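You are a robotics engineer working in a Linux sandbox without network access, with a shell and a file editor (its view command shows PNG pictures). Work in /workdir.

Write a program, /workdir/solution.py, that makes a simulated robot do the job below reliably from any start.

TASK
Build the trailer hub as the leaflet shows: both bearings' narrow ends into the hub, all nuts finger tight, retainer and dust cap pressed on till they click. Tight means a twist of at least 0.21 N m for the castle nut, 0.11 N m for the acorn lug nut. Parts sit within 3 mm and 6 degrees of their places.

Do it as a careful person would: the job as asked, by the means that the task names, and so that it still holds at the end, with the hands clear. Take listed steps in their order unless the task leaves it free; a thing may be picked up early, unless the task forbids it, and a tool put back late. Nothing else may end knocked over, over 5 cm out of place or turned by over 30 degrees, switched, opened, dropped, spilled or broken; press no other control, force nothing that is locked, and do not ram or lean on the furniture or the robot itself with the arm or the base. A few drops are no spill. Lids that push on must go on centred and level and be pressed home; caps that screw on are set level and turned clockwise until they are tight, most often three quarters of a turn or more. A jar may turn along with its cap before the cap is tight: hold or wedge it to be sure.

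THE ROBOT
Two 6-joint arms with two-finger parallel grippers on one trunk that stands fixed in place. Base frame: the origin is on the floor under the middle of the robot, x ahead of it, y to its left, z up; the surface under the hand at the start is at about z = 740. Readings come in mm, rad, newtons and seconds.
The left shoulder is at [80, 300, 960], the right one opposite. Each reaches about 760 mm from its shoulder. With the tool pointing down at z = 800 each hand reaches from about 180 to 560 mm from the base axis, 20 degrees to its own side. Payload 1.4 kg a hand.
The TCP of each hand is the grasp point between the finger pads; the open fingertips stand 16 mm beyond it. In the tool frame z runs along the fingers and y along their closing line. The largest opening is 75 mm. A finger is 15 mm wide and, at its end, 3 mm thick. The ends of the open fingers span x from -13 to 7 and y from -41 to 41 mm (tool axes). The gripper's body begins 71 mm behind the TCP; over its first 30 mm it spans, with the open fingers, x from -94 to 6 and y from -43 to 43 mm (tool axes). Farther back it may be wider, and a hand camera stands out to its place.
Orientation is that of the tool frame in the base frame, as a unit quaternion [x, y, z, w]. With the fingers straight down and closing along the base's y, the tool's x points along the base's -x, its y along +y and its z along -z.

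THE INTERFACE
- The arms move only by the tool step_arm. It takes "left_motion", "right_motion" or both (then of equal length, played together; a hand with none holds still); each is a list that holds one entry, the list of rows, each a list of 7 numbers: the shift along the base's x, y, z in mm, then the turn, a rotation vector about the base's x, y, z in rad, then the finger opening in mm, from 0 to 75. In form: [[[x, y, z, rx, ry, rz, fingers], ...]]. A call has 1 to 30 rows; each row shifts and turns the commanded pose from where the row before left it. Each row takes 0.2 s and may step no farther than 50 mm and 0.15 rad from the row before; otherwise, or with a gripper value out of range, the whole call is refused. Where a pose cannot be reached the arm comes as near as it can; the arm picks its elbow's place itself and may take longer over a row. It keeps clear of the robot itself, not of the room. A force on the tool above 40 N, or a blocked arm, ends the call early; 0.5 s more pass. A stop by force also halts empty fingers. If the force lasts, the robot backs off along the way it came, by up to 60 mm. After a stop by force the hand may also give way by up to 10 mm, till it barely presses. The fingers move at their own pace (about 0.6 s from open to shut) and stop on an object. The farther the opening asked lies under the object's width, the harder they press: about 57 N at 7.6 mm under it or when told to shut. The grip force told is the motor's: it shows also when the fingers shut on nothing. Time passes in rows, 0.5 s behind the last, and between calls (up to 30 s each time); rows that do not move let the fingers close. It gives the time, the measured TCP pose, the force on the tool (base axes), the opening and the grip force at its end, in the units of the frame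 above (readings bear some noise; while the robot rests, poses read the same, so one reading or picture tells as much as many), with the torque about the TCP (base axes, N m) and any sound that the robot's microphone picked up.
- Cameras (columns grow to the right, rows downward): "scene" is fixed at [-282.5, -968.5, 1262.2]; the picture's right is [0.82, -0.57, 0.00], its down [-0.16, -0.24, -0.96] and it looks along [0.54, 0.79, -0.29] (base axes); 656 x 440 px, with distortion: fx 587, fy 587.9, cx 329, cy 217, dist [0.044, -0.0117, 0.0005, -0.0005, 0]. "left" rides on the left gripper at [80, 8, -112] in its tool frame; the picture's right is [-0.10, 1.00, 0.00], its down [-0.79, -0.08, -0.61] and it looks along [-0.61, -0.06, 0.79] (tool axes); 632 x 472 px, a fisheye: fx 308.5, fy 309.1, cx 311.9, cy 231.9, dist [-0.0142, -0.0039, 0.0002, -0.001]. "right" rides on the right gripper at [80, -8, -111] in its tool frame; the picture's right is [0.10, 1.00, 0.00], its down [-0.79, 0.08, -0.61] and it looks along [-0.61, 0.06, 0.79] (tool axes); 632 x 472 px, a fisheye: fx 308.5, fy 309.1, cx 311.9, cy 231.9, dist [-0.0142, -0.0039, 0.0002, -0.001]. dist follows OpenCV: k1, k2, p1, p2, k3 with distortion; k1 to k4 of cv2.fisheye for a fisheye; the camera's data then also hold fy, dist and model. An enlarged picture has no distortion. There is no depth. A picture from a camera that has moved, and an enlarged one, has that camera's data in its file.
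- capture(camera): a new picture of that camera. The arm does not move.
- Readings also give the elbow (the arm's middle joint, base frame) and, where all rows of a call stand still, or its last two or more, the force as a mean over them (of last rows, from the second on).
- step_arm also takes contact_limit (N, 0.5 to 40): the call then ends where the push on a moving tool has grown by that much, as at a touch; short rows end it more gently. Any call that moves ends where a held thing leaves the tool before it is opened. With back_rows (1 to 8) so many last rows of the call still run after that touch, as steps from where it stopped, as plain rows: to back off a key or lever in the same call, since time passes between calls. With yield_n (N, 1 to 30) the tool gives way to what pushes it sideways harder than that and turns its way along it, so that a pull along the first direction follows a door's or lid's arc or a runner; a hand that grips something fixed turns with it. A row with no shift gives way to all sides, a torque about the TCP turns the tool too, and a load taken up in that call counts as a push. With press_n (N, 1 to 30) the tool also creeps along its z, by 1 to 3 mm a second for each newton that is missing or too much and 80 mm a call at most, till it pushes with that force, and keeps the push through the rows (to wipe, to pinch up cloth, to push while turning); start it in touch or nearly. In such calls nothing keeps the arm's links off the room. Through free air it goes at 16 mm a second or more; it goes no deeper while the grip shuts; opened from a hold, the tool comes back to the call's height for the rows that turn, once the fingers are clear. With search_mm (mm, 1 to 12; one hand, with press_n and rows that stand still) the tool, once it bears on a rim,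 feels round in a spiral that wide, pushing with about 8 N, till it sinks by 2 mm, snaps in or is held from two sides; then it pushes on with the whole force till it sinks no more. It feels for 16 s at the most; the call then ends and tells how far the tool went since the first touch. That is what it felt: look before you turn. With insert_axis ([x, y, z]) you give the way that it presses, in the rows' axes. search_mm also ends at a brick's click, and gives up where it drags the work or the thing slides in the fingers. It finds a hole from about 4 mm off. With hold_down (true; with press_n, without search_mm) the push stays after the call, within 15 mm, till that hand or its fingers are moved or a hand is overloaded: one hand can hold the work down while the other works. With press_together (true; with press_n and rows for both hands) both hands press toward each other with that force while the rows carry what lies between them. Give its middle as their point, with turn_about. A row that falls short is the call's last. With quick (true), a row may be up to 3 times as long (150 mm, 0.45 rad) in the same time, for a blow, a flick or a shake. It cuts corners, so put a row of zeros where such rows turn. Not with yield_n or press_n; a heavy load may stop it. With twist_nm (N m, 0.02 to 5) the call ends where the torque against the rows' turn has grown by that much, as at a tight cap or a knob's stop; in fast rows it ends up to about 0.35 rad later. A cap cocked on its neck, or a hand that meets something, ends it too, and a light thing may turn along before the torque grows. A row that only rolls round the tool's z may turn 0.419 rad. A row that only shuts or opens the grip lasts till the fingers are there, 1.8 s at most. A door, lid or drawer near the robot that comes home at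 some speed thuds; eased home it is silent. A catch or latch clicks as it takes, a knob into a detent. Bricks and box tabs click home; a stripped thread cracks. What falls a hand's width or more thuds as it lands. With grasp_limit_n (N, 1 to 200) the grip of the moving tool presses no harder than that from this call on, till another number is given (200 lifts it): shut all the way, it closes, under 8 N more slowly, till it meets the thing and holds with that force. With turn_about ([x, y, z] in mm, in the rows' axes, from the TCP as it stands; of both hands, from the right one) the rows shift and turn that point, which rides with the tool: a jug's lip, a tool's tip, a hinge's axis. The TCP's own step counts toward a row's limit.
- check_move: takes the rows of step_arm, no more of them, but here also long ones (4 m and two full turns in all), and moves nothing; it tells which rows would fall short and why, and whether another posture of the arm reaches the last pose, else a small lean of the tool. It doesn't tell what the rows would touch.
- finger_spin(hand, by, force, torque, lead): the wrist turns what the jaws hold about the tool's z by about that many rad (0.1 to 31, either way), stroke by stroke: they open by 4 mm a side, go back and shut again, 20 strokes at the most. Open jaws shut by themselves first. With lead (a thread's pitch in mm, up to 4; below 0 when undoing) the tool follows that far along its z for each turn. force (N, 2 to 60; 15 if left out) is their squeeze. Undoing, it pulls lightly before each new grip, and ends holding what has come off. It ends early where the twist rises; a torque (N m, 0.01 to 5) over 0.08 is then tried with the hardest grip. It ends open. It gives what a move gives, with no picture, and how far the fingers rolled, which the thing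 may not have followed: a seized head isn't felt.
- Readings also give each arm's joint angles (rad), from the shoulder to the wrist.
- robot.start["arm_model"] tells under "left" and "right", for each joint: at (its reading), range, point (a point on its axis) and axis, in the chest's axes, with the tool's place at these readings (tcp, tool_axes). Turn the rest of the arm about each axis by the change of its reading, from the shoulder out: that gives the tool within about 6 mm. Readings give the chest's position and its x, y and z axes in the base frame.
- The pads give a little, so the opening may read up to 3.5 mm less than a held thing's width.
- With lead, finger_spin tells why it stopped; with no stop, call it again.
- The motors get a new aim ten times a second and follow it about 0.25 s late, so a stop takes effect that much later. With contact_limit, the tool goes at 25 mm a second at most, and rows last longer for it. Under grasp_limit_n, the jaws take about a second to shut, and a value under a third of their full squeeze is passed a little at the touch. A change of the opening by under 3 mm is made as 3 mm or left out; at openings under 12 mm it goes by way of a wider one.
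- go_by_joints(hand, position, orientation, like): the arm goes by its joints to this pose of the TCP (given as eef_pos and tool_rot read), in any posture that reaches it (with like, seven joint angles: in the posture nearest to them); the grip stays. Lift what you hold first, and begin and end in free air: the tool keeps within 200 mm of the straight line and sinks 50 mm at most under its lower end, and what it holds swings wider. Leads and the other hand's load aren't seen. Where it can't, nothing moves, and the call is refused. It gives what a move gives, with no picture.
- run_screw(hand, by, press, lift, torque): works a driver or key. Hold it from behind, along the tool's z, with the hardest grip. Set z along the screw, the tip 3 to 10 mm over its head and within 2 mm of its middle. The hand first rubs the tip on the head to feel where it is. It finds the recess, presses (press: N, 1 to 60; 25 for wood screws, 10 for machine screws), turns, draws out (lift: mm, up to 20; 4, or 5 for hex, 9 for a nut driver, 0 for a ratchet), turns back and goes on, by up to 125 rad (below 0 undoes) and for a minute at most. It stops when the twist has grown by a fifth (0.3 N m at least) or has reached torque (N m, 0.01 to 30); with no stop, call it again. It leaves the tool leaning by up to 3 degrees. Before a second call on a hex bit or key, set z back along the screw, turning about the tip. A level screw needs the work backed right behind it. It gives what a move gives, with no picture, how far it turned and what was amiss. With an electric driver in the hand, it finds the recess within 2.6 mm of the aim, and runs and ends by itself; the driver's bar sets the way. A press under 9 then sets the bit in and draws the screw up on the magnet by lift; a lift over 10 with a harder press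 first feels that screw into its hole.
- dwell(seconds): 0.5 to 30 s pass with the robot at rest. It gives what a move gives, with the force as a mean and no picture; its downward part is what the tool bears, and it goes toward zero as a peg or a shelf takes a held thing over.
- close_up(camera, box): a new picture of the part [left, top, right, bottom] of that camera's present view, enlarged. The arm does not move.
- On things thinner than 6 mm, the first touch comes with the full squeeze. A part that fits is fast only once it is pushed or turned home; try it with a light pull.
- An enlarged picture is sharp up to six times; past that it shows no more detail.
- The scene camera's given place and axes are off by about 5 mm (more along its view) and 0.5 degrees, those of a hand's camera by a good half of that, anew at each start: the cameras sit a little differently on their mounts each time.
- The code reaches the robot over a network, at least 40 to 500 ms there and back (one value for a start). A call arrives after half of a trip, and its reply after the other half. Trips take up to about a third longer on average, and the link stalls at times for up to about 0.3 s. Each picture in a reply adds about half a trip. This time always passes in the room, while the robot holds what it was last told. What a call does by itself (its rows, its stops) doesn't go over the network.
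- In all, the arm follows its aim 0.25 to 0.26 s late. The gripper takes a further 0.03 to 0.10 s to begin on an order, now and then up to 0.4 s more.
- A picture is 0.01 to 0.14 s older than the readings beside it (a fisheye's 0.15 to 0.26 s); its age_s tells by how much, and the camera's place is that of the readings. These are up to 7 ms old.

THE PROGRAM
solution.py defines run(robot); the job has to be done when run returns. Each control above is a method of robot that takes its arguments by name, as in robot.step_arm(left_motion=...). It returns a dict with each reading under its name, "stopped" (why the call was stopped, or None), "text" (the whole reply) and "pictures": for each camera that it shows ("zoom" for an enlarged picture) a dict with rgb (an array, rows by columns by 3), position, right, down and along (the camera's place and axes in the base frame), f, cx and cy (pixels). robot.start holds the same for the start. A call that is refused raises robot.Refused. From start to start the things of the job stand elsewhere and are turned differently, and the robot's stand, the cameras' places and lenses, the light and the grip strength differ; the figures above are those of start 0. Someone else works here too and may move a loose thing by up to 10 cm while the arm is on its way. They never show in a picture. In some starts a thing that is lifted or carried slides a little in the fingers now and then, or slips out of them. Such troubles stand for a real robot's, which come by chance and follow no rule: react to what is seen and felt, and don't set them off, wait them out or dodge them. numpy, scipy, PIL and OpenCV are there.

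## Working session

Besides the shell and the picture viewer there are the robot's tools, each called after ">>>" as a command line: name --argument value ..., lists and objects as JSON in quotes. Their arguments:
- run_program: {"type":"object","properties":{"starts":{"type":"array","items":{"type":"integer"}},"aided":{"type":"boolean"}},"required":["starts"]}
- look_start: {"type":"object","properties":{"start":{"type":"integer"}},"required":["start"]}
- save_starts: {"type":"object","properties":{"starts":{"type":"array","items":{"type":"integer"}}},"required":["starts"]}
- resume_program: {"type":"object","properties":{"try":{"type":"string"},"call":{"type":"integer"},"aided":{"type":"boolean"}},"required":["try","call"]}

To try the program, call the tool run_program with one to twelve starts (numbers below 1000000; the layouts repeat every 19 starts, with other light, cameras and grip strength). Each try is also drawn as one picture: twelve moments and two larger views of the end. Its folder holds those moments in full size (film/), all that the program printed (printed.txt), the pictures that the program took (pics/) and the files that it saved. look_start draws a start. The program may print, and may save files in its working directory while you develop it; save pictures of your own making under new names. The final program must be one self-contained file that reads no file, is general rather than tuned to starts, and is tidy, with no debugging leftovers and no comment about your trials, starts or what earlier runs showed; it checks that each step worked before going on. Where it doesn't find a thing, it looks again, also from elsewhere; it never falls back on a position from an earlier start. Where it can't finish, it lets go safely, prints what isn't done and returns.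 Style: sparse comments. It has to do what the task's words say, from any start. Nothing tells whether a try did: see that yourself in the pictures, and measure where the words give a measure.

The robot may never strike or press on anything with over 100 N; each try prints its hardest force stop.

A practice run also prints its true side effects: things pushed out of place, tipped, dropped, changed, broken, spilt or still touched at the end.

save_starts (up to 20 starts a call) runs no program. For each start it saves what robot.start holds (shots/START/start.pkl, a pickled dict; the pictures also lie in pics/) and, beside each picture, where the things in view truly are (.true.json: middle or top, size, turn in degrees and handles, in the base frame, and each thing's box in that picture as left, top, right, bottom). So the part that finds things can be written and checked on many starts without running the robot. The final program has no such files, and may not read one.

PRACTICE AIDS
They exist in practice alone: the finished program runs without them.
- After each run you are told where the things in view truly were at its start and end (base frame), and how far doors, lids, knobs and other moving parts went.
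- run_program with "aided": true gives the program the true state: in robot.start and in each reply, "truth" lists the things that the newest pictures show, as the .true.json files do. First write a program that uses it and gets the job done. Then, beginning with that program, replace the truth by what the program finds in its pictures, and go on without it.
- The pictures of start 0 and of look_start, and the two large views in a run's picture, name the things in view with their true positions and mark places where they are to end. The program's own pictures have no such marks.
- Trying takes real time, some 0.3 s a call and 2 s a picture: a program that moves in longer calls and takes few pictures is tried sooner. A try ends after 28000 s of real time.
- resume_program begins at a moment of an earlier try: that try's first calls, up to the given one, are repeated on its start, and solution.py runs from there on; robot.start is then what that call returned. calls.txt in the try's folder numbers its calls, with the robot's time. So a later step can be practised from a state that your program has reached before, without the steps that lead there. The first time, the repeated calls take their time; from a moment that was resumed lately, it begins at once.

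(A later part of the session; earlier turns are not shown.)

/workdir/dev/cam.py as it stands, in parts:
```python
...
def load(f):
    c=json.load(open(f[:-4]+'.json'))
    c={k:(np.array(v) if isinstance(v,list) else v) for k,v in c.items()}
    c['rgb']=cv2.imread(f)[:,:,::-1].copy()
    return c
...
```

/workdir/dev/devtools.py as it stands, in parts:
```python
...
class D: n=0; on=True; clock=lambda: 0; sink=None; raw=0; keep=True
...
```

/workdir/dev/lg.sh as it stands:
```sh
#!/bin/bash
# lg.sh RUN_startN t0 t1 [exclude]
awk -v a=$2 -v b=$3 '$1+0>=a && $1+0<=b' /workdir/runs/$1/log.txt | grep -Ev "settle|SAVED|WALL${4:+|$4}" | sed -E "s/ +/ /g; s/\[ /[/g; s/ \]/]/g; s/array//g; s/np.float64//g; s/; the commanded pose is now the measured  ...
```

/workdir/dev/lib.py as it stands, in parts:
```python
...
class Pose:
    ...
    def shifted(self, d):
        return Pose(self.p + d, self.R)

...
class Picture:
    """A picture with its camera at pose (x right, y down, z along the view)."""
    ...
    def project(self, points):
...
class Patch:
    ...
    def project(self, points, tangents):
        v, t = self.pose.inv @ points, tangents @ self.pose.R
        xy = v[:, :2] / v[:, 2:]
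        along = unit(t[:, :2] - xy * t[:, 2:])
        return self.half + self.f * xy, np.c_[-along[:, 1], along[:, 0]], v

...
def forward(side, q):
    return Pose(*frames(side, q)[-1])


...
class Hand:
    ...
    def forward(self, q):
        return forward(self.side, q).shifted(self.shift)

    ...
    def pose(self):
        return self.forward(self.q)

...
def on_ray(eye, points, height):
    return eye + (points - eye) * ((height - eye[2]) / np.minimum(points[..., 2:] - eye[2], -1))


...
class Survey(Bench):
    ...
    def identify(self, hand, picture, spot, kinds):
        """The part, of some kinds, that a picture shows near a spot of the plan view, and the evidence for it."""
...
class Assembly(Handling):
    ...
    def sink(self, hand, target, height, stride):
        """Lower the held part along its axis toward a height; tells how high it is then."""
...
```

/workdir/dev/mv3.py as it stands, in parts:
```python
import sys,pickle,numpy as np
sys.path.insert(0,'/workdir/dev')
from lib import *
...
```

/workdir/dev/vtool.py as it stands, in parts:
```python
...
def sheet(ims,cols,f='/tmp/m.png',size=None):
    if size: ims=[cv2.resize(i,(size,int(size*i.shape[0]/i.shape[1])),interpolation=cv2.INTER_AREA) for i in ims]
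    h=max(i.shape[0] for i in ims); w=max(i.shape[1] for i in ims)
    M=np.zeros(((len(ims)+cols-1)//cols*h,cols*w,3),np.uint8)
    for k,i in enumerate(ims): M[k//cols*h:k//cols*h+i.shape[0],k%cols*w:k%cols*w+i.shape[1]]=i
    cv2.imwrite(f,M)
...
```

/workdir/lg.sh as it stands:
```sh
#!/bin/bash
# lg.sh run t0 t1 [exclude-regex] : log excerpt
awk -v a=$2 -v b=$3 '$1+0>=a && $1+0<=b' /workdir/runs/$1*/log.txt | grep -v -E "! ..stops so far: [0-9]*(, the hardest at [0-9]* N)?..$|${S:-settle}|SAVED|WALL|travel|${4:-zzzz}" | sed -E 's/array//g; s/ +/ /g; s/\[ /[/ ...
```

```bash
cd /workdir; cat src/6b_survey.py
```

```text
# ---------------------------------------------------------------- looking round

GRID = np.dstack(np.meshgrid(np.arange(170, 800, 2.0), np.arange(-420, 700, 2.0), [TABLE + 8], indexing="ij"))
LOOKOUTS = [(330, -260), (570, -240), (450, -120), (330, -20), (570, 60), (330, 230), (570, 400), (330, 500)]
PARTS = [seal, inner, outer, hub, washer, castle, retainer, cap] + 5 * [lug]


def plan_view(hand, picture):
    """The table as seen from straight above, and where the picture shows it past the fingers."""
    rgb, known = picture.sample(GRID, 2)
    ray = (GRID - picture.pose.p) @ picture.pose.R @ hand.mount.R.T
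    return rgb, known & (ray[..., 0] > -0.53 * ray[..., 2])


def disc(size):
    return cv2.getStructuringElement(cv2.MORPH_ELLIPSE, (size, size))


def grown(mask, size):
    return cv2.dilate(mask.astype(np.uint8), disc(size)) > 0


def shrunk(mask, size):
    return ~grown(~mask, size)


def opened(mask, size):
    return grown(shrunk(mask, size), size)


def blobs(mask, least):
    count, labels, stats, _ = cv2.connectedComponentsWithStats(mask.astype(np.uint8))
    return [labels == k for k in sorted(range(1, count), key=lambda k: -stats[k, 4]) if stats[k, 4] >= least]


def hull_of(cells):
    corners = cv2.convexHull(np.clip(cells, -5000, 5000).round().astype(np.int32)[:, ::-1])
    return cv2.fillConvexPoly(np.zeros(GRID.shape[:2], np.uint8), corners, 1) > 0


def cell_of(points):
    return (points - GRID[0, 0])[..., :2] / 2


def on_ray(eye, points, height):
    return eye + (points - eye) * ((height - eye[2]) / np.minimum(points[..., 2:] - eye[2], -1))


def shadow(solids, eye):
    """The cells of the plan view that solids cover as seen from eye."""
    mask = np.zeros(GRID.shape[:2], bool)
    for x, y, c, s, a, b, r, *heights in solids:
        rim = [(u + a * np.sign(u), v + b * np.sign(v)) for u, v in polygon(r + 0.01, 12, 0.1)]
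        points = np.array([(x + c * u - s * v, y + s * u + c * v, z) for u, v in rim for z in heights])
        mask |= hull_of(cell_of(on_ray(eye, points, TABLE + 8)))
    return mask


def hues(rgb):
    """How much redder than blue, and how much greener than either."""
    r, g, b = np.moveaxis(np.log(rgb + 8.0), -1, 0)
    return r - b, g - np.maximum(r, b)


def green_plate(rgb, known):
    """About where the stand's plate lies, going by its near edge."""
    green = opened(known & (hues(rgb)[1] > 0.08) & (GRID[..., 1] > -200) & (GRID[..., 0] < 680), 5)
    for blob in blobs(grown(green, 21), 900):
        x, y, _ = GRID[blob & green].T
        return np.array([x.min() + 60, (y.min() + y.max()) / 2, TABLE])


def share_in_view(picture, thing):
    uv = picture.project(thing.pose @ outline_of(thing.kind.shape, thing.pose, picture.pose.p)[0])
    return ((uv > 0) & (uv < picture.rgb.shape[1::-1])).all(1).mean()


def axes_at(tilts, count):
    return [about(2, 2 * np.pi * k / count) @ about(1, tilt * DEGREE) @ Z
            for tilt in tilts for k in range(count if tilt % 180 else 1)]


def ways_to_lie(kind, oddness):
    """The axes and spins of a part that lies plainly (0), leans on an edge (1) or has tumbled (2)."""
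    if kind is lug:
        return [(axis, np.pi / 6 * (abs(axis[2]) < 0.9)) for axis in axes_at(([92], [0, 68, 114], [180, 45])[oddness], 24)]
    tumbled = [] if kind is outer else [90] if kind in (seal, inner, washer) else [90, 180]
    axes = axes_at(([0], [14, 29], tumbled)[oddness], (1, 8, 16)[oddness])
    return [(axis, spin * DEGREE) for axis in axes for spin in ((0, 15, 30, 45) if kind is castle else (0,))]


def evidence(patch, shape, pose, others):
    """By how many mm a shape's edges that show in the patch outweigh those that do not."""
    points, tangents = outline_of(shape, pose, patch.pose.p, others)
    if len(points) < 12:
        return -99.0
    uv, normal, _ = patch.project(pose @ points, tangents @ pose.R.T)
    g = patch.profiles(uv, normal, np.arange(-2, 2.1, 0.5))
    peak = g[:, 2:-2].max(1)
    apart = (uv[:, None] - uv) * patch.grain
    crowd = np.exp(-(apart ** 2).sum(2) / 18 - (apart * normal[:, None]).sum(2) ** 2 / 0.7).sum(1) / 7.5
    return float(((edginess(peak) * (peak >= 0.97 * g.max(1)) - 0.33) / crowd * patch.covers(uv)).sum())


class Survey(Bench):
    def viewpoint(self, hand, point, distance, slant, heading):
        """The tool pose that shows a point from a distance, slant away from the vertical."""
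        R = tool_axes(heading, slant - 13 * DEGREE)
        return Pose(point - distance * tool_axes(heading, slant)[:, 2] - R @ hand.mount.p, R)

    def usable(self, hand, pose):
        q = hand.inverse(pose)
        return hand.ease(q) > 0.03 and self.room(hand, q)[0] > 25

    def overlook(self, hand, point, distance=400, aside=0.0, slant=0):
        """Bring the camera over a point, about as asked, and take in the whole view."""
        self.make_way(hand)
        point = np.array([*point[:2], TABLE + 10])
        ahead = bearing_of(point - shoulder(hand.side))
        views = itertools.product(range(220, 700, 40), range(12, 64, 6), np.arange(-5, 6) * 0.3)
        for far, tilt, turned in sorted(views, key=lambda v: abs(v[0] - distance) / 5 + abs(v[1] - slant) + 18 * abs(v[2] - aside)):
            pose = self.viewpoint(hand, point, far, tilt * DEGREE, ahead + turned)
            if self.usable(hand, pose):
                hand.opening = 75.0
                self.travel(hand, pose)
                return hand.look()
        raise Trouble("no view of the table")

    def hand_for(self, point):
        return self.left if point[1] > -10 else self.right

    @staticmethod
    def screens(hand):
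        """What hides a part of the view: the fingers and what they hold."""
        return [(fingers(hand.width), hand.pose)] + ([(hand.held.kind.shape, hand.part)] if hand.held else [])

    def tall(self, point, skip=None):
        """The things that may hide a point."""
        return [t for t in (self.stand, *self.mounted, *self.things) if t is not skip and np.linalg.norm(t.centre - point) < 260
                and (t.kind.height > 40 or (t.kind is cap and t in self.mounted))]

    @staticmethod
    def fix_camera(hand, pictures):
        """Find where the camera truly sits from the fingertips, which stay put while the table passes."""
        rgb = np.median([picture.rgb for picture in pictures], 0).astype(np.uint8)
        kind = Kind("fingers", fingers(75), 45, 10, grain=0.3)
        guesses = [Pose(unit(hand.mount.p) * depth) for depth in np.arange(-14, 14.1, 2)]
        pose, score = locate(Picture({**hand.lens, "rgb": rgb}, hand.mount), kind, guesses, 10, (5, 0.002), tries=5)
        log('camera', hand.name, pose.p, score)  #dev
        hand.mount = pose.inv @ hand.mount

    def sight_landmark(self, hand, read, picture, thing, reach):
        """Look for the stand or the board in a picture, and note how it lay to the tool."""
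        tool, ray = picture.pose @ hand.mount.inv, unit(thing.centre - picture.pose.p)
        guesses = [thing.pose.shifted(0.75 * depth * ray).turned(about(2, a))
                   for depth in np.arange(-reach, reach + 1, 8) for a in ((0, -0.06, 0.06) if reach > 20 else (0,))]
        pose, score = locate(picture, thing.kind, guesses, reach, (8, 0.04), [(fingers(75), tool)])
        log('  seen', thing.kind.name, hand.name, pose and pose.p - thing.pose.p, score)  #dev
        if score > 0.45:
            self.sightings.append((hand, read, thing, tool.inv @ pose))
            self.calibrate(hand)
        return score > 0.45

    def calibrate(self, hand):
        """Fit an arm's joint offsets to its sightings; the left arm's also fix the places of what it saw."""
        sightings = [sighting[1:] for sighting in self.sightings if sighting[0] is hand]
        loose = [thing for thing in (self.stand, self.board) if thing and hand is self.left]
        start = np.concatenate([np.zeros(9), *([*t.pose.p[:2], bearing_of(t.pose.R[:, 0])] for t in loose)])
        doubt = np.array([0.006] * 3 + [0.05] * 3 + [3] * 3 + [100] * 3 * len(loose))

        def apply(x):
            # However the wrist is askew, the readings place the fingertips well near the home posture.
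            hand.offsets, hand.shift = x[:6], x[6:9] + forward(hand.side, HOME).p - forward(hand.side, HOME + x[:6]).p
            for thing, (px, py, yaw) in zip(loose, x[9:].reshape(-1, 3)):
                thing.pose = Pose([px, py, TABLE], about(2, yaw))

        def misfit(x):
            apply(x)
            parts = [(x - start) / doubt]
            for read, thing, seen in sightings:
                pose, middle = hand.forward(read + x[:6]) @ seen, thing.kind.middle * Z
                blur = np.linalg.norm(seen.p - hand.mount.p) / 200
                parts += [(pose @ middle - thing.centre) / blur, rotvec(pose.R @ thing.pose.R.T) / blur / 0.004]
            return np.concatenate(parts)

        fit = least_squares(misfit, start, loss="soft_l1", x_scale=[0.01] * 6 + [3] * 3 + [3, 3, 0.01] * len(loose))
        apply(fit.x)
        log('calibrate', hand.name, np.degrees(fit.x[:6]), fit.x[6:], 'rms', np.sqrt((fit.fun[len(start):].reshape(-1, 6) ** 2).mean(0)))  #dev

    def find_stand(self, hand):
        points = [self.stand.pose.p if self.stand else (480, 200), (440, 80), (470, 330), (560, 200), (370, 200)] * 3
        for _ in range(15):
            point = points.pop(0)
            plate = green_plate(*plan_view(hand, self.overlook(hand, point)))
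            if plate is not None and np.linalg.norm(plate[:2] - point[:2]) > 70:
                points.insert(0, plate)
            elif plate is not None:
                if hand is self.left:
                    self.stand = Thing(stand, Pose(plate))
                if self.sight_landmark(hand, hand.read, hand.look((plate + 70 * Z, 165)), self.stand, 64):
                    return
        raise Trouble("cannot find the stand")

    def study_stand(self, hand, count):
        """Look at the stand from postures as unlike as can be."""
        chance, seen = self.random, [hand.q]
        for _ in range(count):
            poses = (self.viewpoint(hand, self.stand.centre, chance.uniform(230, 330 if hand is self.left else 600),
                                    chance.uniform(18, 60) * DEGREE, chance.uniform(-1.8, 1.8)) for _ in range(300))
            poses = list(itertools.islice((pose for pose in poses if self.usable(hand, pose)), 20))
            with contextlib.suppress(Trouble):
                self.travel(hand, max(poses, default=hand.pose, key=lambda pose: min(
                    np.linalg.norm((hand.inverse(pose) - q) * [1, 2, 2, 1, 1, 0.4]) for q in seen)))
                picture = hand.look((self.stand.centre, 135))
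                if self.sight_landmark(hand, hand.read, picture, self.stand, 32 if len(seen) < 3 else 16):
                    seen.append(hand.q)

    def get_bearings(self):
        """Find the stand, the board and the table's edges, and how the arms and their cameras truly sit."""
        views = []
        for point in LOOKOUTS:
            hand = self.hand_for(point)
            picture = self.overlook(hand, point)
            views.append((hand, hand.read, picture))
        for hand, count in ((self.left, 6), (self.right, 2)):
            self.fix_camera(hand, [picture for who, _, picture in views if who is hand])
            self.find_stand(hand)
            self.study_stand(hand, count)
        lookouts = views[:]
        self.find_board(views)
        for (hand, read, picture), thing in itertools.product(lookouts, filter(None, (self.board, self.stand))):
            picture.pose = hand.forward(read + hand.offsets) @ hand.mount
            if share_in_view(picture, thing) > 0.6 and np.linalg.norm(thing.centre - picture.pose.p) < 560:
                self.sight_landmark(hand, read, picture, thing, 24)
        self.chart(*self.mosaic(views))

    def mosaic(self, views):
        """How much warmer in colour than the mat each cell is, by the steepest view of it, and which were seen."""
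        warmth, steepest = np.zeros(GRID.shape[:2]), np.full(GRID.shape[:2], 0.45)
        for hand, read, picture in views:
            picture.pose = hand.forward(read + hand.offsets) @ hand.mount
            rgb, known = plan_view(hand, picture)
            steep = known * -unit(GRID - picture.pose.p)[..., 2]
            warm = hues(rgb)[0]
            warmth = np.where(steep > steepest, warm - np.percentile(warm[known], 15), warmth)
            steepest = np.maximum(steepest, steep)
        return warmth, steepest > 0.45

    def find_board(self, views):
        wood = opened(self.mosaic(views)[0] > 0.62, 25)
        for blob in blobs(wood, 5000)[:1]:
            (x, y), _, yaw = cv2.minAreaRect(GRID[blob][:, :2].astype(np.float32))
            self.board = Thing(board, Pose([x, y, TABLE], about(2, ((yaw + 45) % 90 - 135) * DEGREE)))
            for hand in self.hands:
                for point in (self.board.centre, self.board.centre + 30 * X):
                    picture = self.overlook(hand, point, 440, self.random.uniform(-0.5, 0.5))
                    views.append((hand, hand.read, picture))
                    self.sight_landmark(hand, hand.read, picture, self.board, 32)

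    def chart(self, warmth, known):
        """Mark out the mat and the leaflet, and see where the hub lies."""
        mat = opened(known & (warmth < 0.2), 9)
        self.mat = hull_of(np.argwhere(np.any(blobs(mat, 3000), 0)))
        overhead = np.array([400, 0, 1e5])
        grey = known & ~mat & ~shadow([s for t in (self.stand, self.board) if t for s in t.solids()], overhead)
        depth = cv2.distanceTransform((grey & self.mat).astype(np.uint8), cv2.DIST_L2, 5) * (GRID[..., 0] < 660)
        peaks = np.argwhere((depth == cv2.dilate(depth, disc(61))) & (depth > 15))
        for i, j in sorted(peaks, key=lambda peak: peak[0] / 10 - depth[tuple(peak)])[:4]:
            if self.find_hub(GRID[i, j]):
                grey &= np.linalg.norm((GRID - self.things[-1].centre)[..., :2], axis=-1) > 100
                break
        self.unknown = []
        for blob in blobs(opened(grey & grown(self.mat, 41) & (GRID[..., 0] > 560) & (abs(GRID[..., 1] - 170) < 480), 31), 2000)[:1]:
            front = np.array([GRID[column.argmax(), j] for j, column in enumerate(blob.T) if column.any()])
            lines = [(about(2, a), front @ about(2, a)) for a in np.arange(-25, 26) * DEGREE]
            R, local = max(lines, key=lambda line: (line[1][:, 0] < np.percentile(line[1][:, 0], 10) + 6).sum())
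            foot = local[local[:, 0] < np.percentile(local[:, 0], 10) + 14]
            x, y, half = np.median(foot[:, 0]) - 5, (foot[0, 1] + foot[-1, 1]) / 2, 445 - min(np.ptp(foot[:, 1]), 420) / 2
            self.unknown = [solid(R @ [x + 100 + 14 * k, y, TABLE], 0, 40 * k + 40, (100 - 14 * k, half), bearing_of(R[:, 0]))
                            for k in range(7)]
            log('leaflet', R @ [x + 100, y, 0], bearing_of(R[:, 0]) / DEGREE, half)  #dev

    def find_hub(self, point):
        hand = self.hand_for(point)
        try:
            picture = self.overlook(hand, point)
        except Trouble:
            return False
        pose, score = Pose([*point[:2], self.ground(point)]), 0.0
        for reach in (110, 60, 25):
            flange = on_ray(picture.pose.p, pose @ (52 * Z), self.ground(pose.p) + 52)
            pose, score = locate(picture, hub, hub.spins(Pose(flange - 52 * Z)), reach, (8, 0.06), self.screens(hand))
            if pose is None or score > 0.45:
                break
        if score > 0.3:
            picture = hand.look((pose @ (45 * Z), 110))
            pose, score = locate(picture, hub, hub.spins(pose), 10, (6, 0.06), self.screens(hand))
        log('hub?', point, pose and pose.p, score)  #dev
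        if score > 0.5:
            self.things.append(self.grounded(Thing(hub, pose), picture.pose.p))
        return score > 0.5

    def grounded(self, thing, eye):
        """Slide a thing along its line of sight till it rests on what is under it."""
        centre, axis = thing.centre, thing.pose.axis
        for level in (Z, -Z):
            if angle(axis, level) < (5 if self.uneven(centre, thing.kind.span) else 12) * DEGREE:
                thing.pose, axis = thing.pose.turned(swing(axis, level), centre), level
        kind, downhill = thing.kind, unit(axis * [1, 1, 0]) * np.sign(axis[2])
        if kind is lug:
            feet = [-14 * downhill] if abs(axis[2]) > 0.15 else [-9 * axis, 9 * axis] if abs(axis[2]) < 0.6 else [0]
        else:
            feet = [0.8 * kind.radius * downhill * (abs(axis[2]) > 0.6)]
        height = max(self.ground(centre + foot) for foot in feet) + kind.rise(axis)
        if abs(height - centre[2]) < 16:
            thing.pose = thing.pose.shifted(on_ray(eye, centre, height) - centre)
        return thing

    def oddities(self, hand, picture, passed):
        """The cells in good view whose colour is not that of the mat, the board, the plate or a known thing."""
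        rgb, known = plan_view(hand, picture)
        eye, (warmth, green) = picture.pose.p, hues(rgb)
        plate, wood = (shadow(t.solids()[:1] if t else [], eye) for t in (self.stand, self.board))
        hidden = shadow(self.stand.solids()[1:] + self.unknown + [s for t in self.things + self.mounted for s in t.solids()], eye)
        known &= shrunk(self.mat, 13) & ~grown(hidden, 7) & (unit(GRID - eye)[..., 2] < -0.62) & ~passed
        bare = known & ~plate & ~wood
        if bare.sum() < 200:
            return known & False
        warmth -= np.median(warmth[bare])
        plain = (((warmth < 0.16) & ~shrunk(plate | wood, 9)) | ((green > 0.03) & grown(plate, 9))
                 | ((warmth > 0.56) & (warmth < 1.2) & grown(wood, 9)))
        rim = grown(plate | wood, 9) & ~shrunk(plate | wood, 9)
        return known & (opened(~plain, 5) | (opened(~plain, 3) & ~rim) | ((green > 0.08) & ~grown(plate, 9)))

    def identify(self, hand, picture, spot, kinds):
        """The part, of some kinds, that a picture shows near a spot of the plan view, and the evidence for it."""
        eye, floor, fits = picture.pose.p, self.ground(spot), [(0.0, None)]
        others = self.screens(hand) + [(t.kind.shape, t.pose) for t in self.tall(spot)]
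        patches = {gain: [Patch(picture, spot, 52, grain, gain) for grain in (0.7, 0.3)] for gain in {k.gain for k in kinds}}

        def attempt(kind, guesses, reach, count, doubt):
            coarse, fine = patches[kind.gain]
            hits = [hit for guess in guesses for hit in search(coarse, kind.shape, guess, reach, others[:1])]
            for _, prior in sorted(hits, key=lambda hit: -hit[0])[:count]:
                pose = refine(coarse, kind.shape, prior, prior, (3, 0.1), others, (4, 3, 2, 2))
                pose = refine(fine, kind.shape, pose, prior, (3, 0.1), others, (4, 3, 2))
                fits.append((evidence(fine, kind.shape, pose, others) - doubt, Thing(kind, pose)))
                self.debug.append((round(fits[-1][0]), kind.name, oddness))  #dev
            return max(fits, key=lambda fit: fit[0])

        for oddness, enough in enumerate((70, 45, 35)):
            for kind in kinds:
                guesses = [kind.posed(on_ray(eye, spot, floor + kind.rise(axis) - 4 * (oddness == 1)), axis, spin)
                           for axis, spin in ways_to_lie(kind, oddness)]
                weight, thing = attempt(kind, guesses, 20, 6 if kind is lug else 3, 6 * (oddness > 0))
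            if weight > enough and (oddness or not self.uneven(thing.centre, thing.kind.span)):
                break
        if thing and thing.kind is lug:
            heading = bearing_of(thing.pose.axis)
            guesses = [lug.posed(thing.centre, about(2, heading + a) @ [1, 0, -0.04], spin)
                       for a in (-0.15, 0, 0.15, 3, 3.14, 3.3) for spin in (np.pi / 6, 0)]
            weight, thing = attempt(lug, guesses, 8, 8, 0)
        if thing: trace(thing.kind.name, patches[thing.kind.gain][1], [(thing.kind.shape, thing.pose, others)], weight)  #dev
        return weight, thing

    def lacking(self, known=None):
        """The kinds of part that are not among some things, or all that are known; a bearing may lie either way up."""
        count = collections.Counter(inner if kind is outer else kind for kind in PARTS)
        count.subtract(inner if t.kind is outer else t.kind for t in (self.things + self.mounted if known is None else known))
        return [kind for kind in dict.fromkeys(PARTS) if count[inner if kind is outer else kind] > 0]

    def take_fix(self, hand, picture):
        """Make the hand's reckoning agree with the nearest landmark in a whole view."""
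        for thing in sorted(filter(None, (self.board, self.hub or self.stand)), key=lambda t: np.linalg.norm(t.centre - picture.pose.p)):
            if share_in_view(picture, thing) > 0.55:
                pose, score = locate(picture, thing.kind, [thing.pose], 24, (5, 0.015), self.screens(hand), tries=2)
                if score > 0.5:
                    hand.register(pose @ (thing.kind.middle * Z), thing.centre)
                    log('  fix', thing.kind.name, pose @ (thing.kind.middle * Z) - thing.centre, score)  #dev
                    picture.pose = hand.eye
                    return

    def scan(self, hand, picture):
        """Name whatever unknown things a whole view shows."""
        self.take_fix(hand, picture)
        passed, kinds = np.zeros(GRID.shape[:2], bool), [kind for kind in self.lacking(self.mounted) if kind is not hub]
        for _ in range(14):
            found = blobs(shrunk(grown(self.oddities(hand, picture, passed), 9), 9), 40)
            if not found or not self.lacking():
                return
            cells = GRID[found[0]]
            far = cells[np.linalg.norm(cells - cells.mean(0), axis=1).argmax()]
            spot = cells[np.linalg.norm(cells - far, axis=1) < 68].mean(0)
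            weight, thing = self.identify(hand, hand.look((spot, 60)), spot, kinds)
            sure = thing and weight > (55 if thing.kind not in self.lacking() else 30 if thing.kind is lug else 45)
            new = sure and self.note(self.grounded(thing, picture.pose.p), weight)
            passed |= np.linalg.norm(GRID - spot, axis=-1) < (8 if new else 26)

    def scan_flange(self, hand):
        """Look for what may have fallen on the hub's flange."""
        picture = hand.look((np.array([*self.hub.pose.p[:2], FLANGE]), 105))
        for x, y in polygon(50, 11):
            if self.lacking():
                weight, thing = self.identify(hand, picture, np.array([x, y, 0]) + [*self.hub.pose.p[:2], FLANGE + 8], self.lacking())
                if weight > 45 and all(np.linalg.norm(t.centre - thing.centre) > 19 for t in self.mounted):
                    self.note(self.grounded(thing, picture.pose.p), weight)

    def note(self, thing, weight):
        """Keep a thing in mind, unless there is better evidence for its spot; tells whether the spot is new."""
        thing.evidence = weight
        log('found', thing.kind.name, thing.centre, 'tilt', angle(thing.pose.axis, Z) / DEGREE, thing.evidence)  #dev
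        rivals = [t for t in self.things if np.linalg.norm(thing.centre - t.centre) < 0.35 * (thing.kind.width + t.kind.width)]
        if all(thing.evidence > t.evidence for t in rivals):
            single = thing.kind not in (inner, outer, lug)
            self.things = [t for t in self.things if t not in rivals and not (single and t.kind is thing.kind)] + [thing]
        return not rivals

    def survey(self, first=()):
        """Look over the table, from ever other sides, till every part is accounted for."""
        chance = self.random
        views = [(point, 330, aside, 0) for point in first for aside in np.roll([0, -0.9, 0.9], max(self.setbacks - 1, 0))]
        views += [(point, 400, 0, 0) for point in LOOKOUTS]
        for _ in range(2):
            views += [(self.stand.centre + [30, 0, 0], 320, aside, 30) for aside in (-1.5, 1.5, 0)]
            views += [(point + chance.uniform(-60, 60, 2), 350, chance.uniform(-1.2, 1.2), 25) for point in np.array(LOOKOUTS)]
        for point, distance, aside, slant in views:
            if not self.lacking():
                break
            hand = self.hand_for(point)
            with contextlib.suppress(Trouble):
                if hub in self.lacking():
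                    self.find_hub(np.array([*point[:2], TABLE]))
                self.scan(hand, self.overlook(hand, point, distance, aside, slant))
                if self.hub and self.lacking() and slant == 30:
                    self.scan_flange(hand)
```

```bash
cd /workdir; dev/lg.sh 058_start150 494 530 | cut -c1-130; grep "found\|restage\|put lug\|nudge" runs/058_start150/log.txt | sed -n '13,50p' | sed 's/  */ /g' | cut -c1-130; cat > /tmp/v.py <<'E'
import sys,glob,pickle,cv2,numpy as np
sys.path.insert(0,'/workdir/dev'); import lib,devtools
run=sys.argv[1]; ims=[]
for a in sys.argv[2:]:
    s,t=a.split(':'); lo,hi=(map(float,t.split('-')) if '-' in t else (float(t)-.06,float(t)+.06))
    for f in sorted(glob.glob('/workdir/runs/%s_start%s/raw/*.pkl'%(run,s))):
        d=pickle.load(open(f,'rb'))
        if lo<=d['t']<=hi:
            im=d['data']['rgb'][:,:,::-1].copy(); k=420/max(im.shape[:2]); im=cv2.resize(im,None,fx=k,fy=k,interpolation=cv2.INTER_AREA)
            cv2.putText(im,'%s %.1f %s'%(s,d['t'],f[-7:-4]),(3,14),0,.5,(0,255,255),1); ims.append(im)
        if d['t']>hi+400: break
devtools.sheet(ims[:9],min(3,len(ims)))
E
cp /tmp/v.py dev/v.py; python3 dev/v.py 058 150:505-535
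```

```text
 494.4 lifted lug nut w 20.60 51.20
 494.4 feel lug nut [-4.02 -1.82 0.17] [0.38 -0.02 0.38] 0.79 w 20.60
 494.4 travel left [551.91 441.78 803.57] attempts 18 n 42
 509.4 see lug nut (([-4.43, -3.67, -9.62]), 0.7) 0.39
 509.4 TROUBLE hub 0 Missing('cannot find the lug nut') ['fit', 'put_on', 'clear_round_spindle', 'shift', 'restage', 'put', 'see']
 516.5 travel left [521.18 413.06 970.1] attempts 0 n 30
 521.0 travel left [530.86 437.57 933.56] attempts 0 n 19
 527.4 fix board [-0.66 4.53 -0.66] 0.56
 527.4 travel left [541.05 373.55 964.93] attempts 0 n 38
 467.2 restage lug nut [619.59 237.96 750.84] [(2.7, 'left')] rests [0. 0.07 0.13 0.2 0.27 0.33]
 509.4 TROUBLE hub 0 Missing('cannot find the lug nut') ['fit', 'put_on', 'clear_round_spindle', 'shift', 'restage', 'put', 'see']
 787.0 restage lug nut [569.3 192. 758.7] [(10.0, 'left')] rests [0. 0.07 0.13 0.2 0.27 0.33]
 803.8 TROUBLE hub 1 Missing('cannot find the lug nut') ['fit', 'put_on', 'clear_round_spindle', 'shift', 'restage', 'take', 'pick
 815.7 found lug nut [570.64 190.58 758.45] tilt 128.04 91.98
 831.3 found retainer [340.82 125.49 747.3 ] tilt 0.00 134.00
1075.3 found lug nut [ 346.74 -102.71 749.96] tilt 89.64 56.10
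1090.7 restage lug nut [570.64 190.58 758.45] [(10.0, 'left')] rests [0. 0.07 0.13 0.2 0.27 0.33]
1136.9 put lug nut [316.82 36.94 750.44] [-0.47 -0.88 -0.03]
1247.4 restage washer [ 500.87 -176.8 759.45] [(2.0, 'left'), (0.4, 'right')] rests [0.22 0.33 0.42 0.51 0.55 0.61]
2385.9 restage lug nut [316.82 36.94 750.44] [(2.1, 'left'), (3.4, 'right')] rests [0.39 0.42 0.56 0.67 0.68 0.69]
2434.6 put lug nut [310.69 84.92 757.57] [0. 0.02 1. ]
2745.4 restage lug nut [539.84 -23.93 760.61] [(8.8, 'left'), (5.7, 'right')] rests [0.23 0.4 0.5 0.67 0.71 0.71]
2795.6 put lug nut [486.78 -50.76 760.5 ] [ 0.01 1. -0.04]
3173.1 found lug nut [471.89 151.38 867.15] tilt 0.00 48.21
3616.7 found lug nut [467.27 148.85 867.15] tilt 0.00 50.12
3775.0 found lug nut [551.79 428.46 757.35] tilt 0.00 35.60
```

View /tmp/m.png

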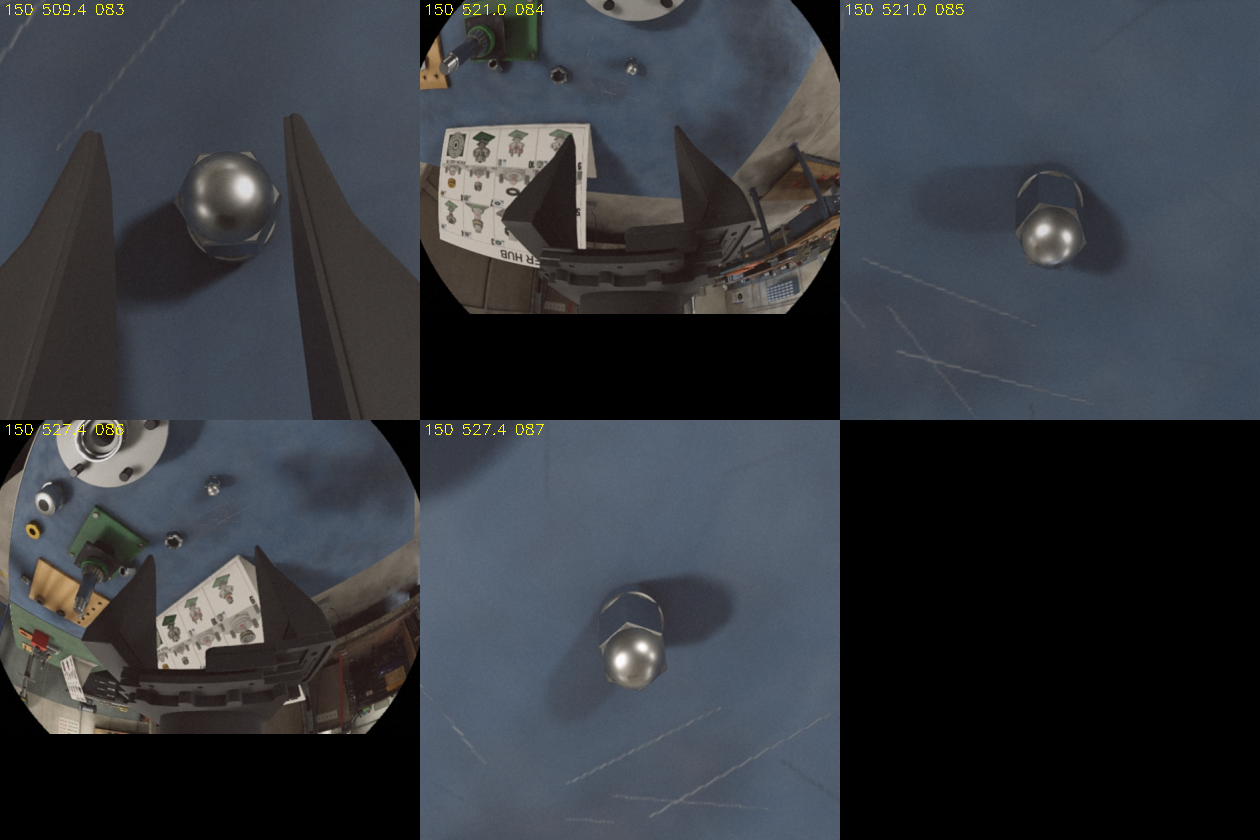

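```bash
cd /workdir; sed -n '/^class Kind/,/^class Thing/p' src/2_shapes.py; grep -n "^LUG\|^lug\|^castle" -A1 src/2_shapes.py; sed -n '/^def search/,$p' src/3_pictures.py
```

```text
160:LUG = [Lathe([(6.7, 6), (6.7, 0.9), (7.55, 0), (10, 0), (10.5, 0.5), (10.4, 6.2), (6.7, 6)], faint=(0, 4), step=1.5),
161-       prism(polygon(11.05, 6), 6.6, 27.5, step=1.2),
def search(patch, shape, pose, reach, others=(), count=1, samples=150):
    """Slide a shape across the patch by up to reach mm; gives the best (score, pose) pairs."""
    points, tangents = outline_of(shape, pose, patch.pose.p, others)
    if len(points) < 12:
        return []
    pick = np.linspace(0, len(points) - 1, min(samples, len(points))).astype(int)
    uv, normal, _ = patch.project(pose @ points[pick], tangents[pick] @ pose.R.T)
    n = max(1, int(reach / patch.grain))
    bins = np.round(np.arctan2(normal[:, 1], normal[:, 0]) / np.pi * 12).astype(int) % 12
    maps, total = patch.responses(), np.zeros((2 * n + 1, 2 * n + 1), np.float32)
    for (u, v), b in zip(uv.round().astype(int).tolist(), bins):
        u0, v0 = max(0, n - u), max(0, n - v)
        part = maps[b, max(0, v - n):max(0, v + n + 1), max(0, u - n):max(0, u + n + 1)]
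        total[v0:v0 + part.shape[0], u0:u0 + part.shape[1]] += part
    peaks = np.argwhere(total == cv2.dilate(total, np.ones((5, 5))))
    peaks = peaks[np.argsort(-total[tuple(peaks.T)])[:count]]
    scale = (patch.pose.inv @ pose.p)[2] / patch.f
    return [(total[v, u] / len(pick), pose.shifted(patch.pose.R @ [u - n, v - n, 0] * scale)) for v, u in peaks]


def refine(patch, shape, pose, prior, slack, others=(), reaches=(5, 4, 3, 2, 2)):
    """Pull a shape's edges onto those of the patch, held to prior within slack (mm, rad)."""
    stiff = np.repeat(1 / np.array(slack, float) ** 2, 3)
    points, tangents = outline_of(shape, pose, patch.pose.p, others)
    if len(points) < 12:
        return pose
    for reach in reaches:
        uv, normal, v = patch.project(pose @ points, tangents @ pose.R.T)
        offsets = np.arange(-reach - 1, reach + 1.1, 0.5)
        g = patch.profiles(uv, normal, offsets)
        left, mid, right = g[:, :-2], g[:, 1:-1], g[:, 2:]
        shift = offsets[1:-1] + 0.25 * (left - right) / np.minimum(left - 2 * mid + right, -1e-9)
        worth = edginess(mid) * ((mid > left) & (mid >= right))
        shift = np.where(worth > 0, shift, 99)
        push = patch.f / v[:, 2:] * np.c_[normal, -(normal * v[:, :2]).sum(1) / v[:, 2]] @ patch.pose.R.T
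        J = np.c_[push, np.cross(points @ pose.R.T, push)]
        off = np.r_[pose.p - prior.p, rotvec(pose.R @ prior.R.T)]
        step = np.zeros(6)
        for width in (0.7 * reach, 0.5 * reach, 0.4 * reach):
            w = worth * np.exp(-0.5 * ((shift - (J @ step)[:, None]) / width) ** 2)
            w /= (w.sum(1, keepdims=True) + 0.15) * (2 * width) ** 2
            step = np.linalg.solve(J.T * w.sum(1) @ J + np.diag(stiff), J.T @ (w * shift).sum(1) - stiff * off)
        pose = Pose(pose.p + step[:3], turn(step[3:]) @ pose.R)
    return pose


def match(patch, shape, pose, others=()):
    """The share of a shape's visible edges that lie on edges of the patch, and their number."""
    points, tangents = outline_of(shape, pose, patch.pose.p, others)
    uv, normal, _ = patch.project(pose @ points, tangents @ pose.R.T)
    inside = patch.covers(uv)
    if inside.sum() < 12:
        return 0.0, 0
    g = patch.profiles(uv[inside], normal[inside], np.arange(-2, 2.1, 0.5))
    peak = g[:, 2:-2].max(1)
    return float((edginess(peak) * (peak >= g.max(1) * 0.97)).mean()), int(inside.sum())


def locate(picture, kind, guesses, reach, slack, others=(), tries=3):
    """The pose near one of the guesses at which a kind of thing best fits the picture, and how well."""
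    middle = kind.middle * Z
    coarse = Patch(picture, guesses[0] @ middle, kind.span + reach + 4, 2.4 * kind.grain, kind.gain)
    hits = [(score, pose, guess) for guess in guesses
            for score, pose in search(coarse, kind.shape, guess, reach, others, count=2)]
    best, fine = (None, 0.0), None
    for _, pose, guess in sorted(hits, key=lambda hit: -hit[0])[:tries]:
        prior = Pose(pose.p, guess.R)
        pose = refine(coarse, kind.shape, pose, prior, slack, others, (4, 3, 2, 2))
        if fine is None or np.linalg.norm(pose.p - anchor) > 4:
            fine, anchor = Patch(picture, pose @ middle, kind.span + 8, kind.grain, kind.gain), pose.p
        pose = refine(fine, kind.shape, pose, prior, slack, others, (4, 3, 2))
        score = match(fine, kind.shape, pose, others)[0]
        if score > best[1]:
            best = pose, score
            shown = fine  #dev
    if best[0] is not None: trace(kind.name, shown, [(kind.shape, best[0], others)], best[1])  #dev
    return best
```

```bash
cd /workdir; sed -n '95,184p' src/2_shapes.py | cut -c1-170; cat > dev/rawpic.py <<'E'
import sys,glob,pickle,types; sys.path.insert(0,'/workdir/dev')
import lib,devtools
from lib import *
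devtools.D.on=False
def load(f):
    d=pickle.load(open(f,'rb')); tool=forward(d['side'],d['read']+d['offsets']).shifted(d['shift']); mount=Pose(*d['mount'])
    h=types.SimpleNamespace(pose=tool,width=d['width'],held=None,mount=mount,side=d['side'])
    return d,h,Picture(d['data'],tool@mount)
def files(run): return sorted(glob.glob('/workdir/runs/%s/raw/*.pkl'%run))
E
python3 dev/v.py 058 150:509.4 >/dev/null; ls runs/058_start150/tr | sed -n '108,125p' | tr '\n' ' '
```

```text
        rate = (eye - points) @ self.planes[:, :3].T + 1e-9
        t = -height / rate
        return np.where(rate < 0, t, 0).max(1).clip(0) < np.where(rate > 0, t, 1).min(1).clip(None, 1)


class Squashed:
    def __init__(self, piece, scale):
        self.piece, self.scale = piece, np.array(scale)

    def edges(self, eye):
        points, tangents = self.piece.edges(eye / self.scale)
        return points * self.scale, unit(tangents * self.scale)

    def hides(self, points, eye):
        return self.piece.hides(points / self.scale, eye / self.scale)


class Placed:
    def __init__(self, piece, pose):
        self.piece, self.pose, self.back = piece, pose, pose.inv

    def edges(self, eye):
        points, tangents = self.piece.edges(self.back @ eye)
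        return self.pose @ points, tangents @ self.pose.R.T

    def hides(self, points, eye):
        return self.piece.hides(self.back @ points, self.back @ eye)


def prism(outline, z0, z1, at=(0, 0), **kw):
    return Block([(x + at[0], y + at[1], z) for x, y in outline for z in (z0, z1)], **kw)


def polygon(radius, n, phase=0.0):
    return [(radius * np.cos(t), radius * np.sin(t)) for t in phase + np.arange(n) * 2 * np.pi / n]


def rectangle(a, b):
    return [(a, b), (-a, b), (-a, -b), (a, -b)]


def outline_of(shape, pose, eye, others=()):
    """The edge points and tangents of a shape that can be seen from eye, in the shape's frame."""
    local = pose.inv @ eye
    points, tangents = map(np.vstack, zip(*(piece.edges(local) for piece in shape)))
    for pieces, where in [(shape, pose), *others]:
        into, seen_from = where.inv @ pose, where.inv @ eye
        for piece in pieces:
            keep = ~piece.hides(into @ points, seen_from)
            points, tangents = points[keep], tangents[keep]
    return points, tangents


SEAL = [Lathe([(20.2, 0), (25, 0), (25.05, 9.5), (22, 9.8), (20.3, 9.7), (19.3, 8.6), (19.3, 0.9), (20.2, 0)], faint=(5, 6))]
BEARING = [Lathe([(13.87, 0), (21.35, 0), (21.35, 2.1), (19.5, 2.1), (17.5, 13), (17.9, 13), (17.9, 14.6), (13.87, 14.6),
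                  (12.85, 13.55), (12.85, 0.95), (13.87, 0)], faint=(3, 4, 5))]
WASHER = [Lathe([(9.9, 0), (18.5, 0), (18.55, 2.5), (18.1, 2.9), (9.9, 2.9), (9.9, 0)], faint=(2,))]
RETAINER = [Lathe([(17.5, 0), (19.85, 0), (19.85, 14), (19.42, 14.6), (9.9, 14.6), (9.9, 12.8), (17.5, 12.8), (17.5, 0)],
                  faint=(2, 5, 6))]
CAP = [Lathe([(23, 0), (24.6, 0), (24.5, 4), (27.4, 4), (27.5, 5.6), (24.5, 5.2), (24.7, 29.7), (23.6, 33.4),
              (12, 35.7), (0, 36)], faint=(2, 3, 6))]
CASTLE = [Block([(x, y, z) for radius, z in ((16.55, 0), (16.55, 11.4), (16, 12.4)) for x, y in polygon(radius, 6)], step=1.2),
          *(prism(polygon(11.4, 6), z, z + 0.1, step=1.2, solid=False) for z in (0, 12.3)),
          *(Block([turn((k + 0.5) * np.pi / 3 * Z) @ [x, y, z] for x in (11.3, 13.65) for y in (-3.85, 3.85)
                   for z in (12.4, 16.2)], step=3.7) for k in range(6))]
LUG = [Lathe([(6.7, 6), (6.7, 0.9), (7.55, 0), (10, 0), (10.5, 0.5), (10.4, 6.2), (6.7, 6)], faint=(0, 4), step=1.5),
       prism(polygon(11.05, 6), 6.6, 27.5, step=1.2),
       Lathe([(9.35, 27.6), (8.95, 29.8), (7.75, 31.8), (5.5, 33.4), (2.9, 34.4), (0, 34.7)], faint=(1, 2, 3, 4), step=1.5)]
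STUDS = np.array([(x, y, 70.5) for x, y in polygon(57.15, 5)])
HUB = [Lathe([(14.6, 0), (29, 0), (29, 44.2), (72, 44.2), (72, 52.3), (28.9, 52.3), (28.9, 60.8), (28.9, 75),
              (25, 74.9), (25, 68.5), (22, 68.5), (22, 60.2), (14.6, 60.2), (14.6, 0)], faint=(0, 2, 5), step=2.5),
       *(Lathe([(6.1, 52.4), (6.1, 69.5), (5.1, 70.5), (0, 70.5)], at=stud[:2], faint=(1, 2)) for stud in STUDS)]
STAND = [prism(rectangle(60, 75), 9.9, 10, step=4), prism(rectangle(60, 75), 0, 9.9, drawn=False),
         prism(rectangle(22, 22), 10, 46, drawn=False), prism(rectangle(38.35, 38.35), 48.2, 48.4, step=4),
         Lathe([(23.1, 52), (23.1, 57.2), (19.1, 57.4), (19.1, 67.8), (12.35, 68), (12.35, 130.9), (9.35, 130.9),
                (9.35, 148.3), (8.5, 149.3), (0, 149.3)], faint=(0, 7)),
         *(Lathe([(5.1, 14.6), (0, 14.6)], at=xy, step=3) for xy in rectangle(49.3, 64.3))]
PEGS = [(x, 85) for x in range(-100, 101, 50)]
BOARD = [prism(rectangle(130, 120), 9.9, 10, step=6), prism(rectangle(130, 120), 0, 9.9, drawn=False),
         *(Lathe([(5.6, 10), (5.6, 18), (0, 18)], at=xy, step=1.5) for xy in PEGS)]


def fingers(opening):
    tip = [(x, y, 16) for x in (-3.5, 7.3) for y in (-0.1, 2.87)]
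    root = [(x, y, -4) for x in (-23, 7.3) for y in (0.2, 6.35)]
    rest = [(x, y, -70) for x in (-79, 7.3) for y in (1.5, 20)]
    return [Block([(x, side * (opening / 2 + y), z) for x, y, z in corners], step=0.8, drawn=drawn)
            for side in (1, -1) for corners, drawn in ((tip + root, True), (root + rest, False))]


108_lugnut.jpg 109_lugnut.jpg 110_stand.jpg 111_lugnut.jpg 112_stand.jpg 113_board.jpg 114_lugnut.jpg 115_lugnut.jpg 116_board.jpg 117_board.jpg 118_board.jpg 119_board.jpg 120_stand.jpg 121_board.jpg 122_stand.jpg 123_board.jpg 124_stand.jpg 125_lugnut.jpg 
```

```bash
cd /workdir; sed -n '/^class Kind/,$p' src/5_room.py | head -75; cat > dev/t_up.py <<'E'
from rawpic import *
S=Survey.__new__(Survey); S.tall=lambda *a:[]; S.ground=lambda *a:TABLE; S.uneven=lambda *a:False
devtools.D.sink=[]
for f in files('058_start150')[82:135]:
    d,h,pic=load(f)
    if d['data']['rgb'].shape[:2]==(472,632) : continue
    c=np.array([551.,431,757]); uv=pic.project(c)
    if (abs(uv/np.array(pic.rgb.shape[1::-1])-.5)>.2).any(): continue
    S.debug=[]; spot=on_ray(pic.pose.p,pic.pose.p+pic.pose.R@np.r_[(np.array(pic.rgb.shape[1::-1])/2-[d['data']['cx'],d['data']['cy']])/d['data']['f'],1]*100,748)
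    w,t=S.identify(h,pic,spot,[lug]); print(f[-7:],d['t'],round(w),t.centre,t.pose.axis,sorted(S.debug)[-3:])
devtools.sheet(devtools.D.sink[:8],4,size=280)
E
cd dev; python3 t_up.py
```

```text
class Kind:
    def __init__(self, name, shape, radius, height, width=None, pinch=6.0, sides=0, grain=0.25, gain=1.0, weight=0.0):
        self.name, self.shape, self.radius, self.height = name, shape, radius, height
        self.width, self.pinch, self.sides, self.grain, self.gain = width or 2 * radius, pinch, sides, grain, gain
        self.middle, self.span, self.weight = height / 2, math.hypot(radius, height / 2), weight

    def spins(self, pose):
        """The poses that look different when the thing is turned about its axis."""
        return [pose @ Pose(R=about(2, a)) for a in (np.arange(6) * np.pi / 3 / self.sides if self.sides else [0.0])]

    def nearest(self, pose, like):
        """Of the poses that look the same, the one most like another."""
        if not self.sides:
            return Pose(pose.p, swing(like.axis, pose.axis) @ like.R)
        return max((pose @ Pose(R=about(2, 2 * np.pi * k / self.sides)) for k in range(self.sides)),
                   key=lambda same: same.R[:, 0] @ like.R[:, 0])

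    def posed(self, centre, axis, spin=0.0):
        """The pose with this middle and axis; unspun, its y is level."""
        R = about(2, bearing_of(axis)) @ about(1, angle(axis, Z)) @ about(2, spin)
        return Pose(centre - self.middle * R[:, 2], R)

    def rise(self, axis):
        """How high the middle lies over the lowest point."""
        return self.middle * abs(axis[2]) + min(self.radius, self.width / 2 + 0.3) * math.hypot(*axis[:2])


def upended(shape, height):
    return [Lathe(np.vstack([piece.a, piece.b[-1:]])[::-1] * [1, -1] + [0, height], faint=(5, 6, 7))
            for piece in shape]


seal = Kind("grease seal", SEAL, 25, 9.6)
inner = Kind("inner bearing", BEARING, 21.4, 14.6)
outer = Kind("outer bearing", upended(BEARING, 14.6), 21.4, 14.6, pinch=14.5)
hub = Kind("hub", HUB, 72, 75, width=57.8, pinch=63, sides=5, grain=0.45, weight=7)
washer = Kind("washer", WASHER, 18.5, 2.9, pinch=3)
castle = Kind("castle nut", CASTLE, 16.5, 16.2, width=28.6, pinch=8, sides=6, grain=0.2)
retainer = Kind("retainer", RETAINER, 19.9, 14.6, pinch=10)
cap = Kind("dust cap", CAP, 27.5, 36, width=49, pinch=20)
lug = Kind("lug nut", LUG, 11, 34.7, width=19.1, pinch=20, sides=6, grain=0.2, gain=1.8)
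stand = Kind("stand", STAND, 96, 149.3, sides=2, grain=0.5)
board = Kind("board", BOARD, 177, 18, sides=1, grain=1.0)


class Thing:
    def __init__(self, kind, pose):
        self.kind, self.pose, self.evidence = kind, pose, 999.0

    @property
    def centre(self):
        return self.pose @ (self.kind.middle * Z)

    def solids(self):
        kind, axis, p, yaw = self.kind, self.pose.axis, self.pose.p, bearing_of(self.pose.R[:, 0])
        if kind is stand:
            return [solid(p, 0, 10, (60, 75), yaw), solid(p, 0, 52, (24, 24), yaw), solid(p + 44 * Z, 0, 7, (39, 39), yaw),
                    solid(p, 23.2, 58), solid(p, 19.1, 68), solid(p, 12.5, 131), solid(p, 9.4, 149.3),
                    *(solid(self.pose @ [x, y, 0], 6, 15) for x, y in rectangle(49.3, 64.3))]
        if kind is board:
            return [solid(p, 0, 10, (130, 120), yaw), solid(self.pose @ [85, 10, 0], 0, 18, (5, 13), yaw),
                    *(solid(self.pose @ [x, y, 0], 6, 18) for x, y in PEGS)]
        if kind is hub and axis[2] > 0.97:
            return [solid(p, 29, 75), solid(p + 44 * Z, 72, 9), *(solid(top - 18 * Z, 6.5, 18) for top in self.pose @ STUDS)]
        level, rise = math.hypot(*axis[:2]), kind.rise(axis)
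        if level > 0.8:
            return [solid(self.centre - rise * Z, 0, 2 * rise, (kind.middle, kind.radius), bearing_of(axis))]
        radius = kind.width / 2 if kind is cap and self.pose.p[2] > TABLE + 100 else kind.radius
        return [solid(self.centre - rise * Z, radius + kind.middle * level / 2, 2 * rise)]


def solid(foot, radius, height, half=(0, 0), yaw=0.0):
    """An upright box with rounded corners."""
    return [*foot[:2], math.cos(yaw), math.sin(yaw), *half, radius, foot[2], foot[2] + height]

083.pkl 509.4 18 [553.17 438.23 761.83] [-0.43 -0.59  0.68] [(4, 'lug nut', 0), (5, 'lug nut', 2), (18, 'lug nut', 2)]
085.pkl 521.0 5 [554.03 432.01 756.95] [-0.7  -0.13  0.71] [(3, 'lug nut', 1), (4, 'lug nut', 1), (5, 'lug nut', 2)]
087.pkl 527.4 2 [551.75 430.14 759.15] [-0.62  0.4   0.68] [(-5, 'lug nut', 1), (-2, 'lug nut', 2), (2, 'lug nut', 2)]
089.pkl 535.8 13 [553.58 432.08 756.92] [-0.54 -0.82  0.19] [(12, 'lug nut', 2), (13, 'lug nut', 2), (13, 'lug nut', 2)]
099.pkl 587.8 15 [552.77 434.55 756.44] [ 0.04 -0.01  1.  ] [(0, 'lug nut', 1), (8, 'lug nut', 2), (15, 'lug nut', 1)]Traceback (most recent call last):
  File "/workdir/dev/t_up.py", line 10, in <module>
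    w,t=S.identify(h,pic,spot,[lug]); print(f[-7:],d['t'],round(w),t.centre,t.pose.axis,sorted(S.debug)[-3:])
                                                                   ^^^^^^^^
AttributeError: 'NoneType' object has no attribute 'centre'
```

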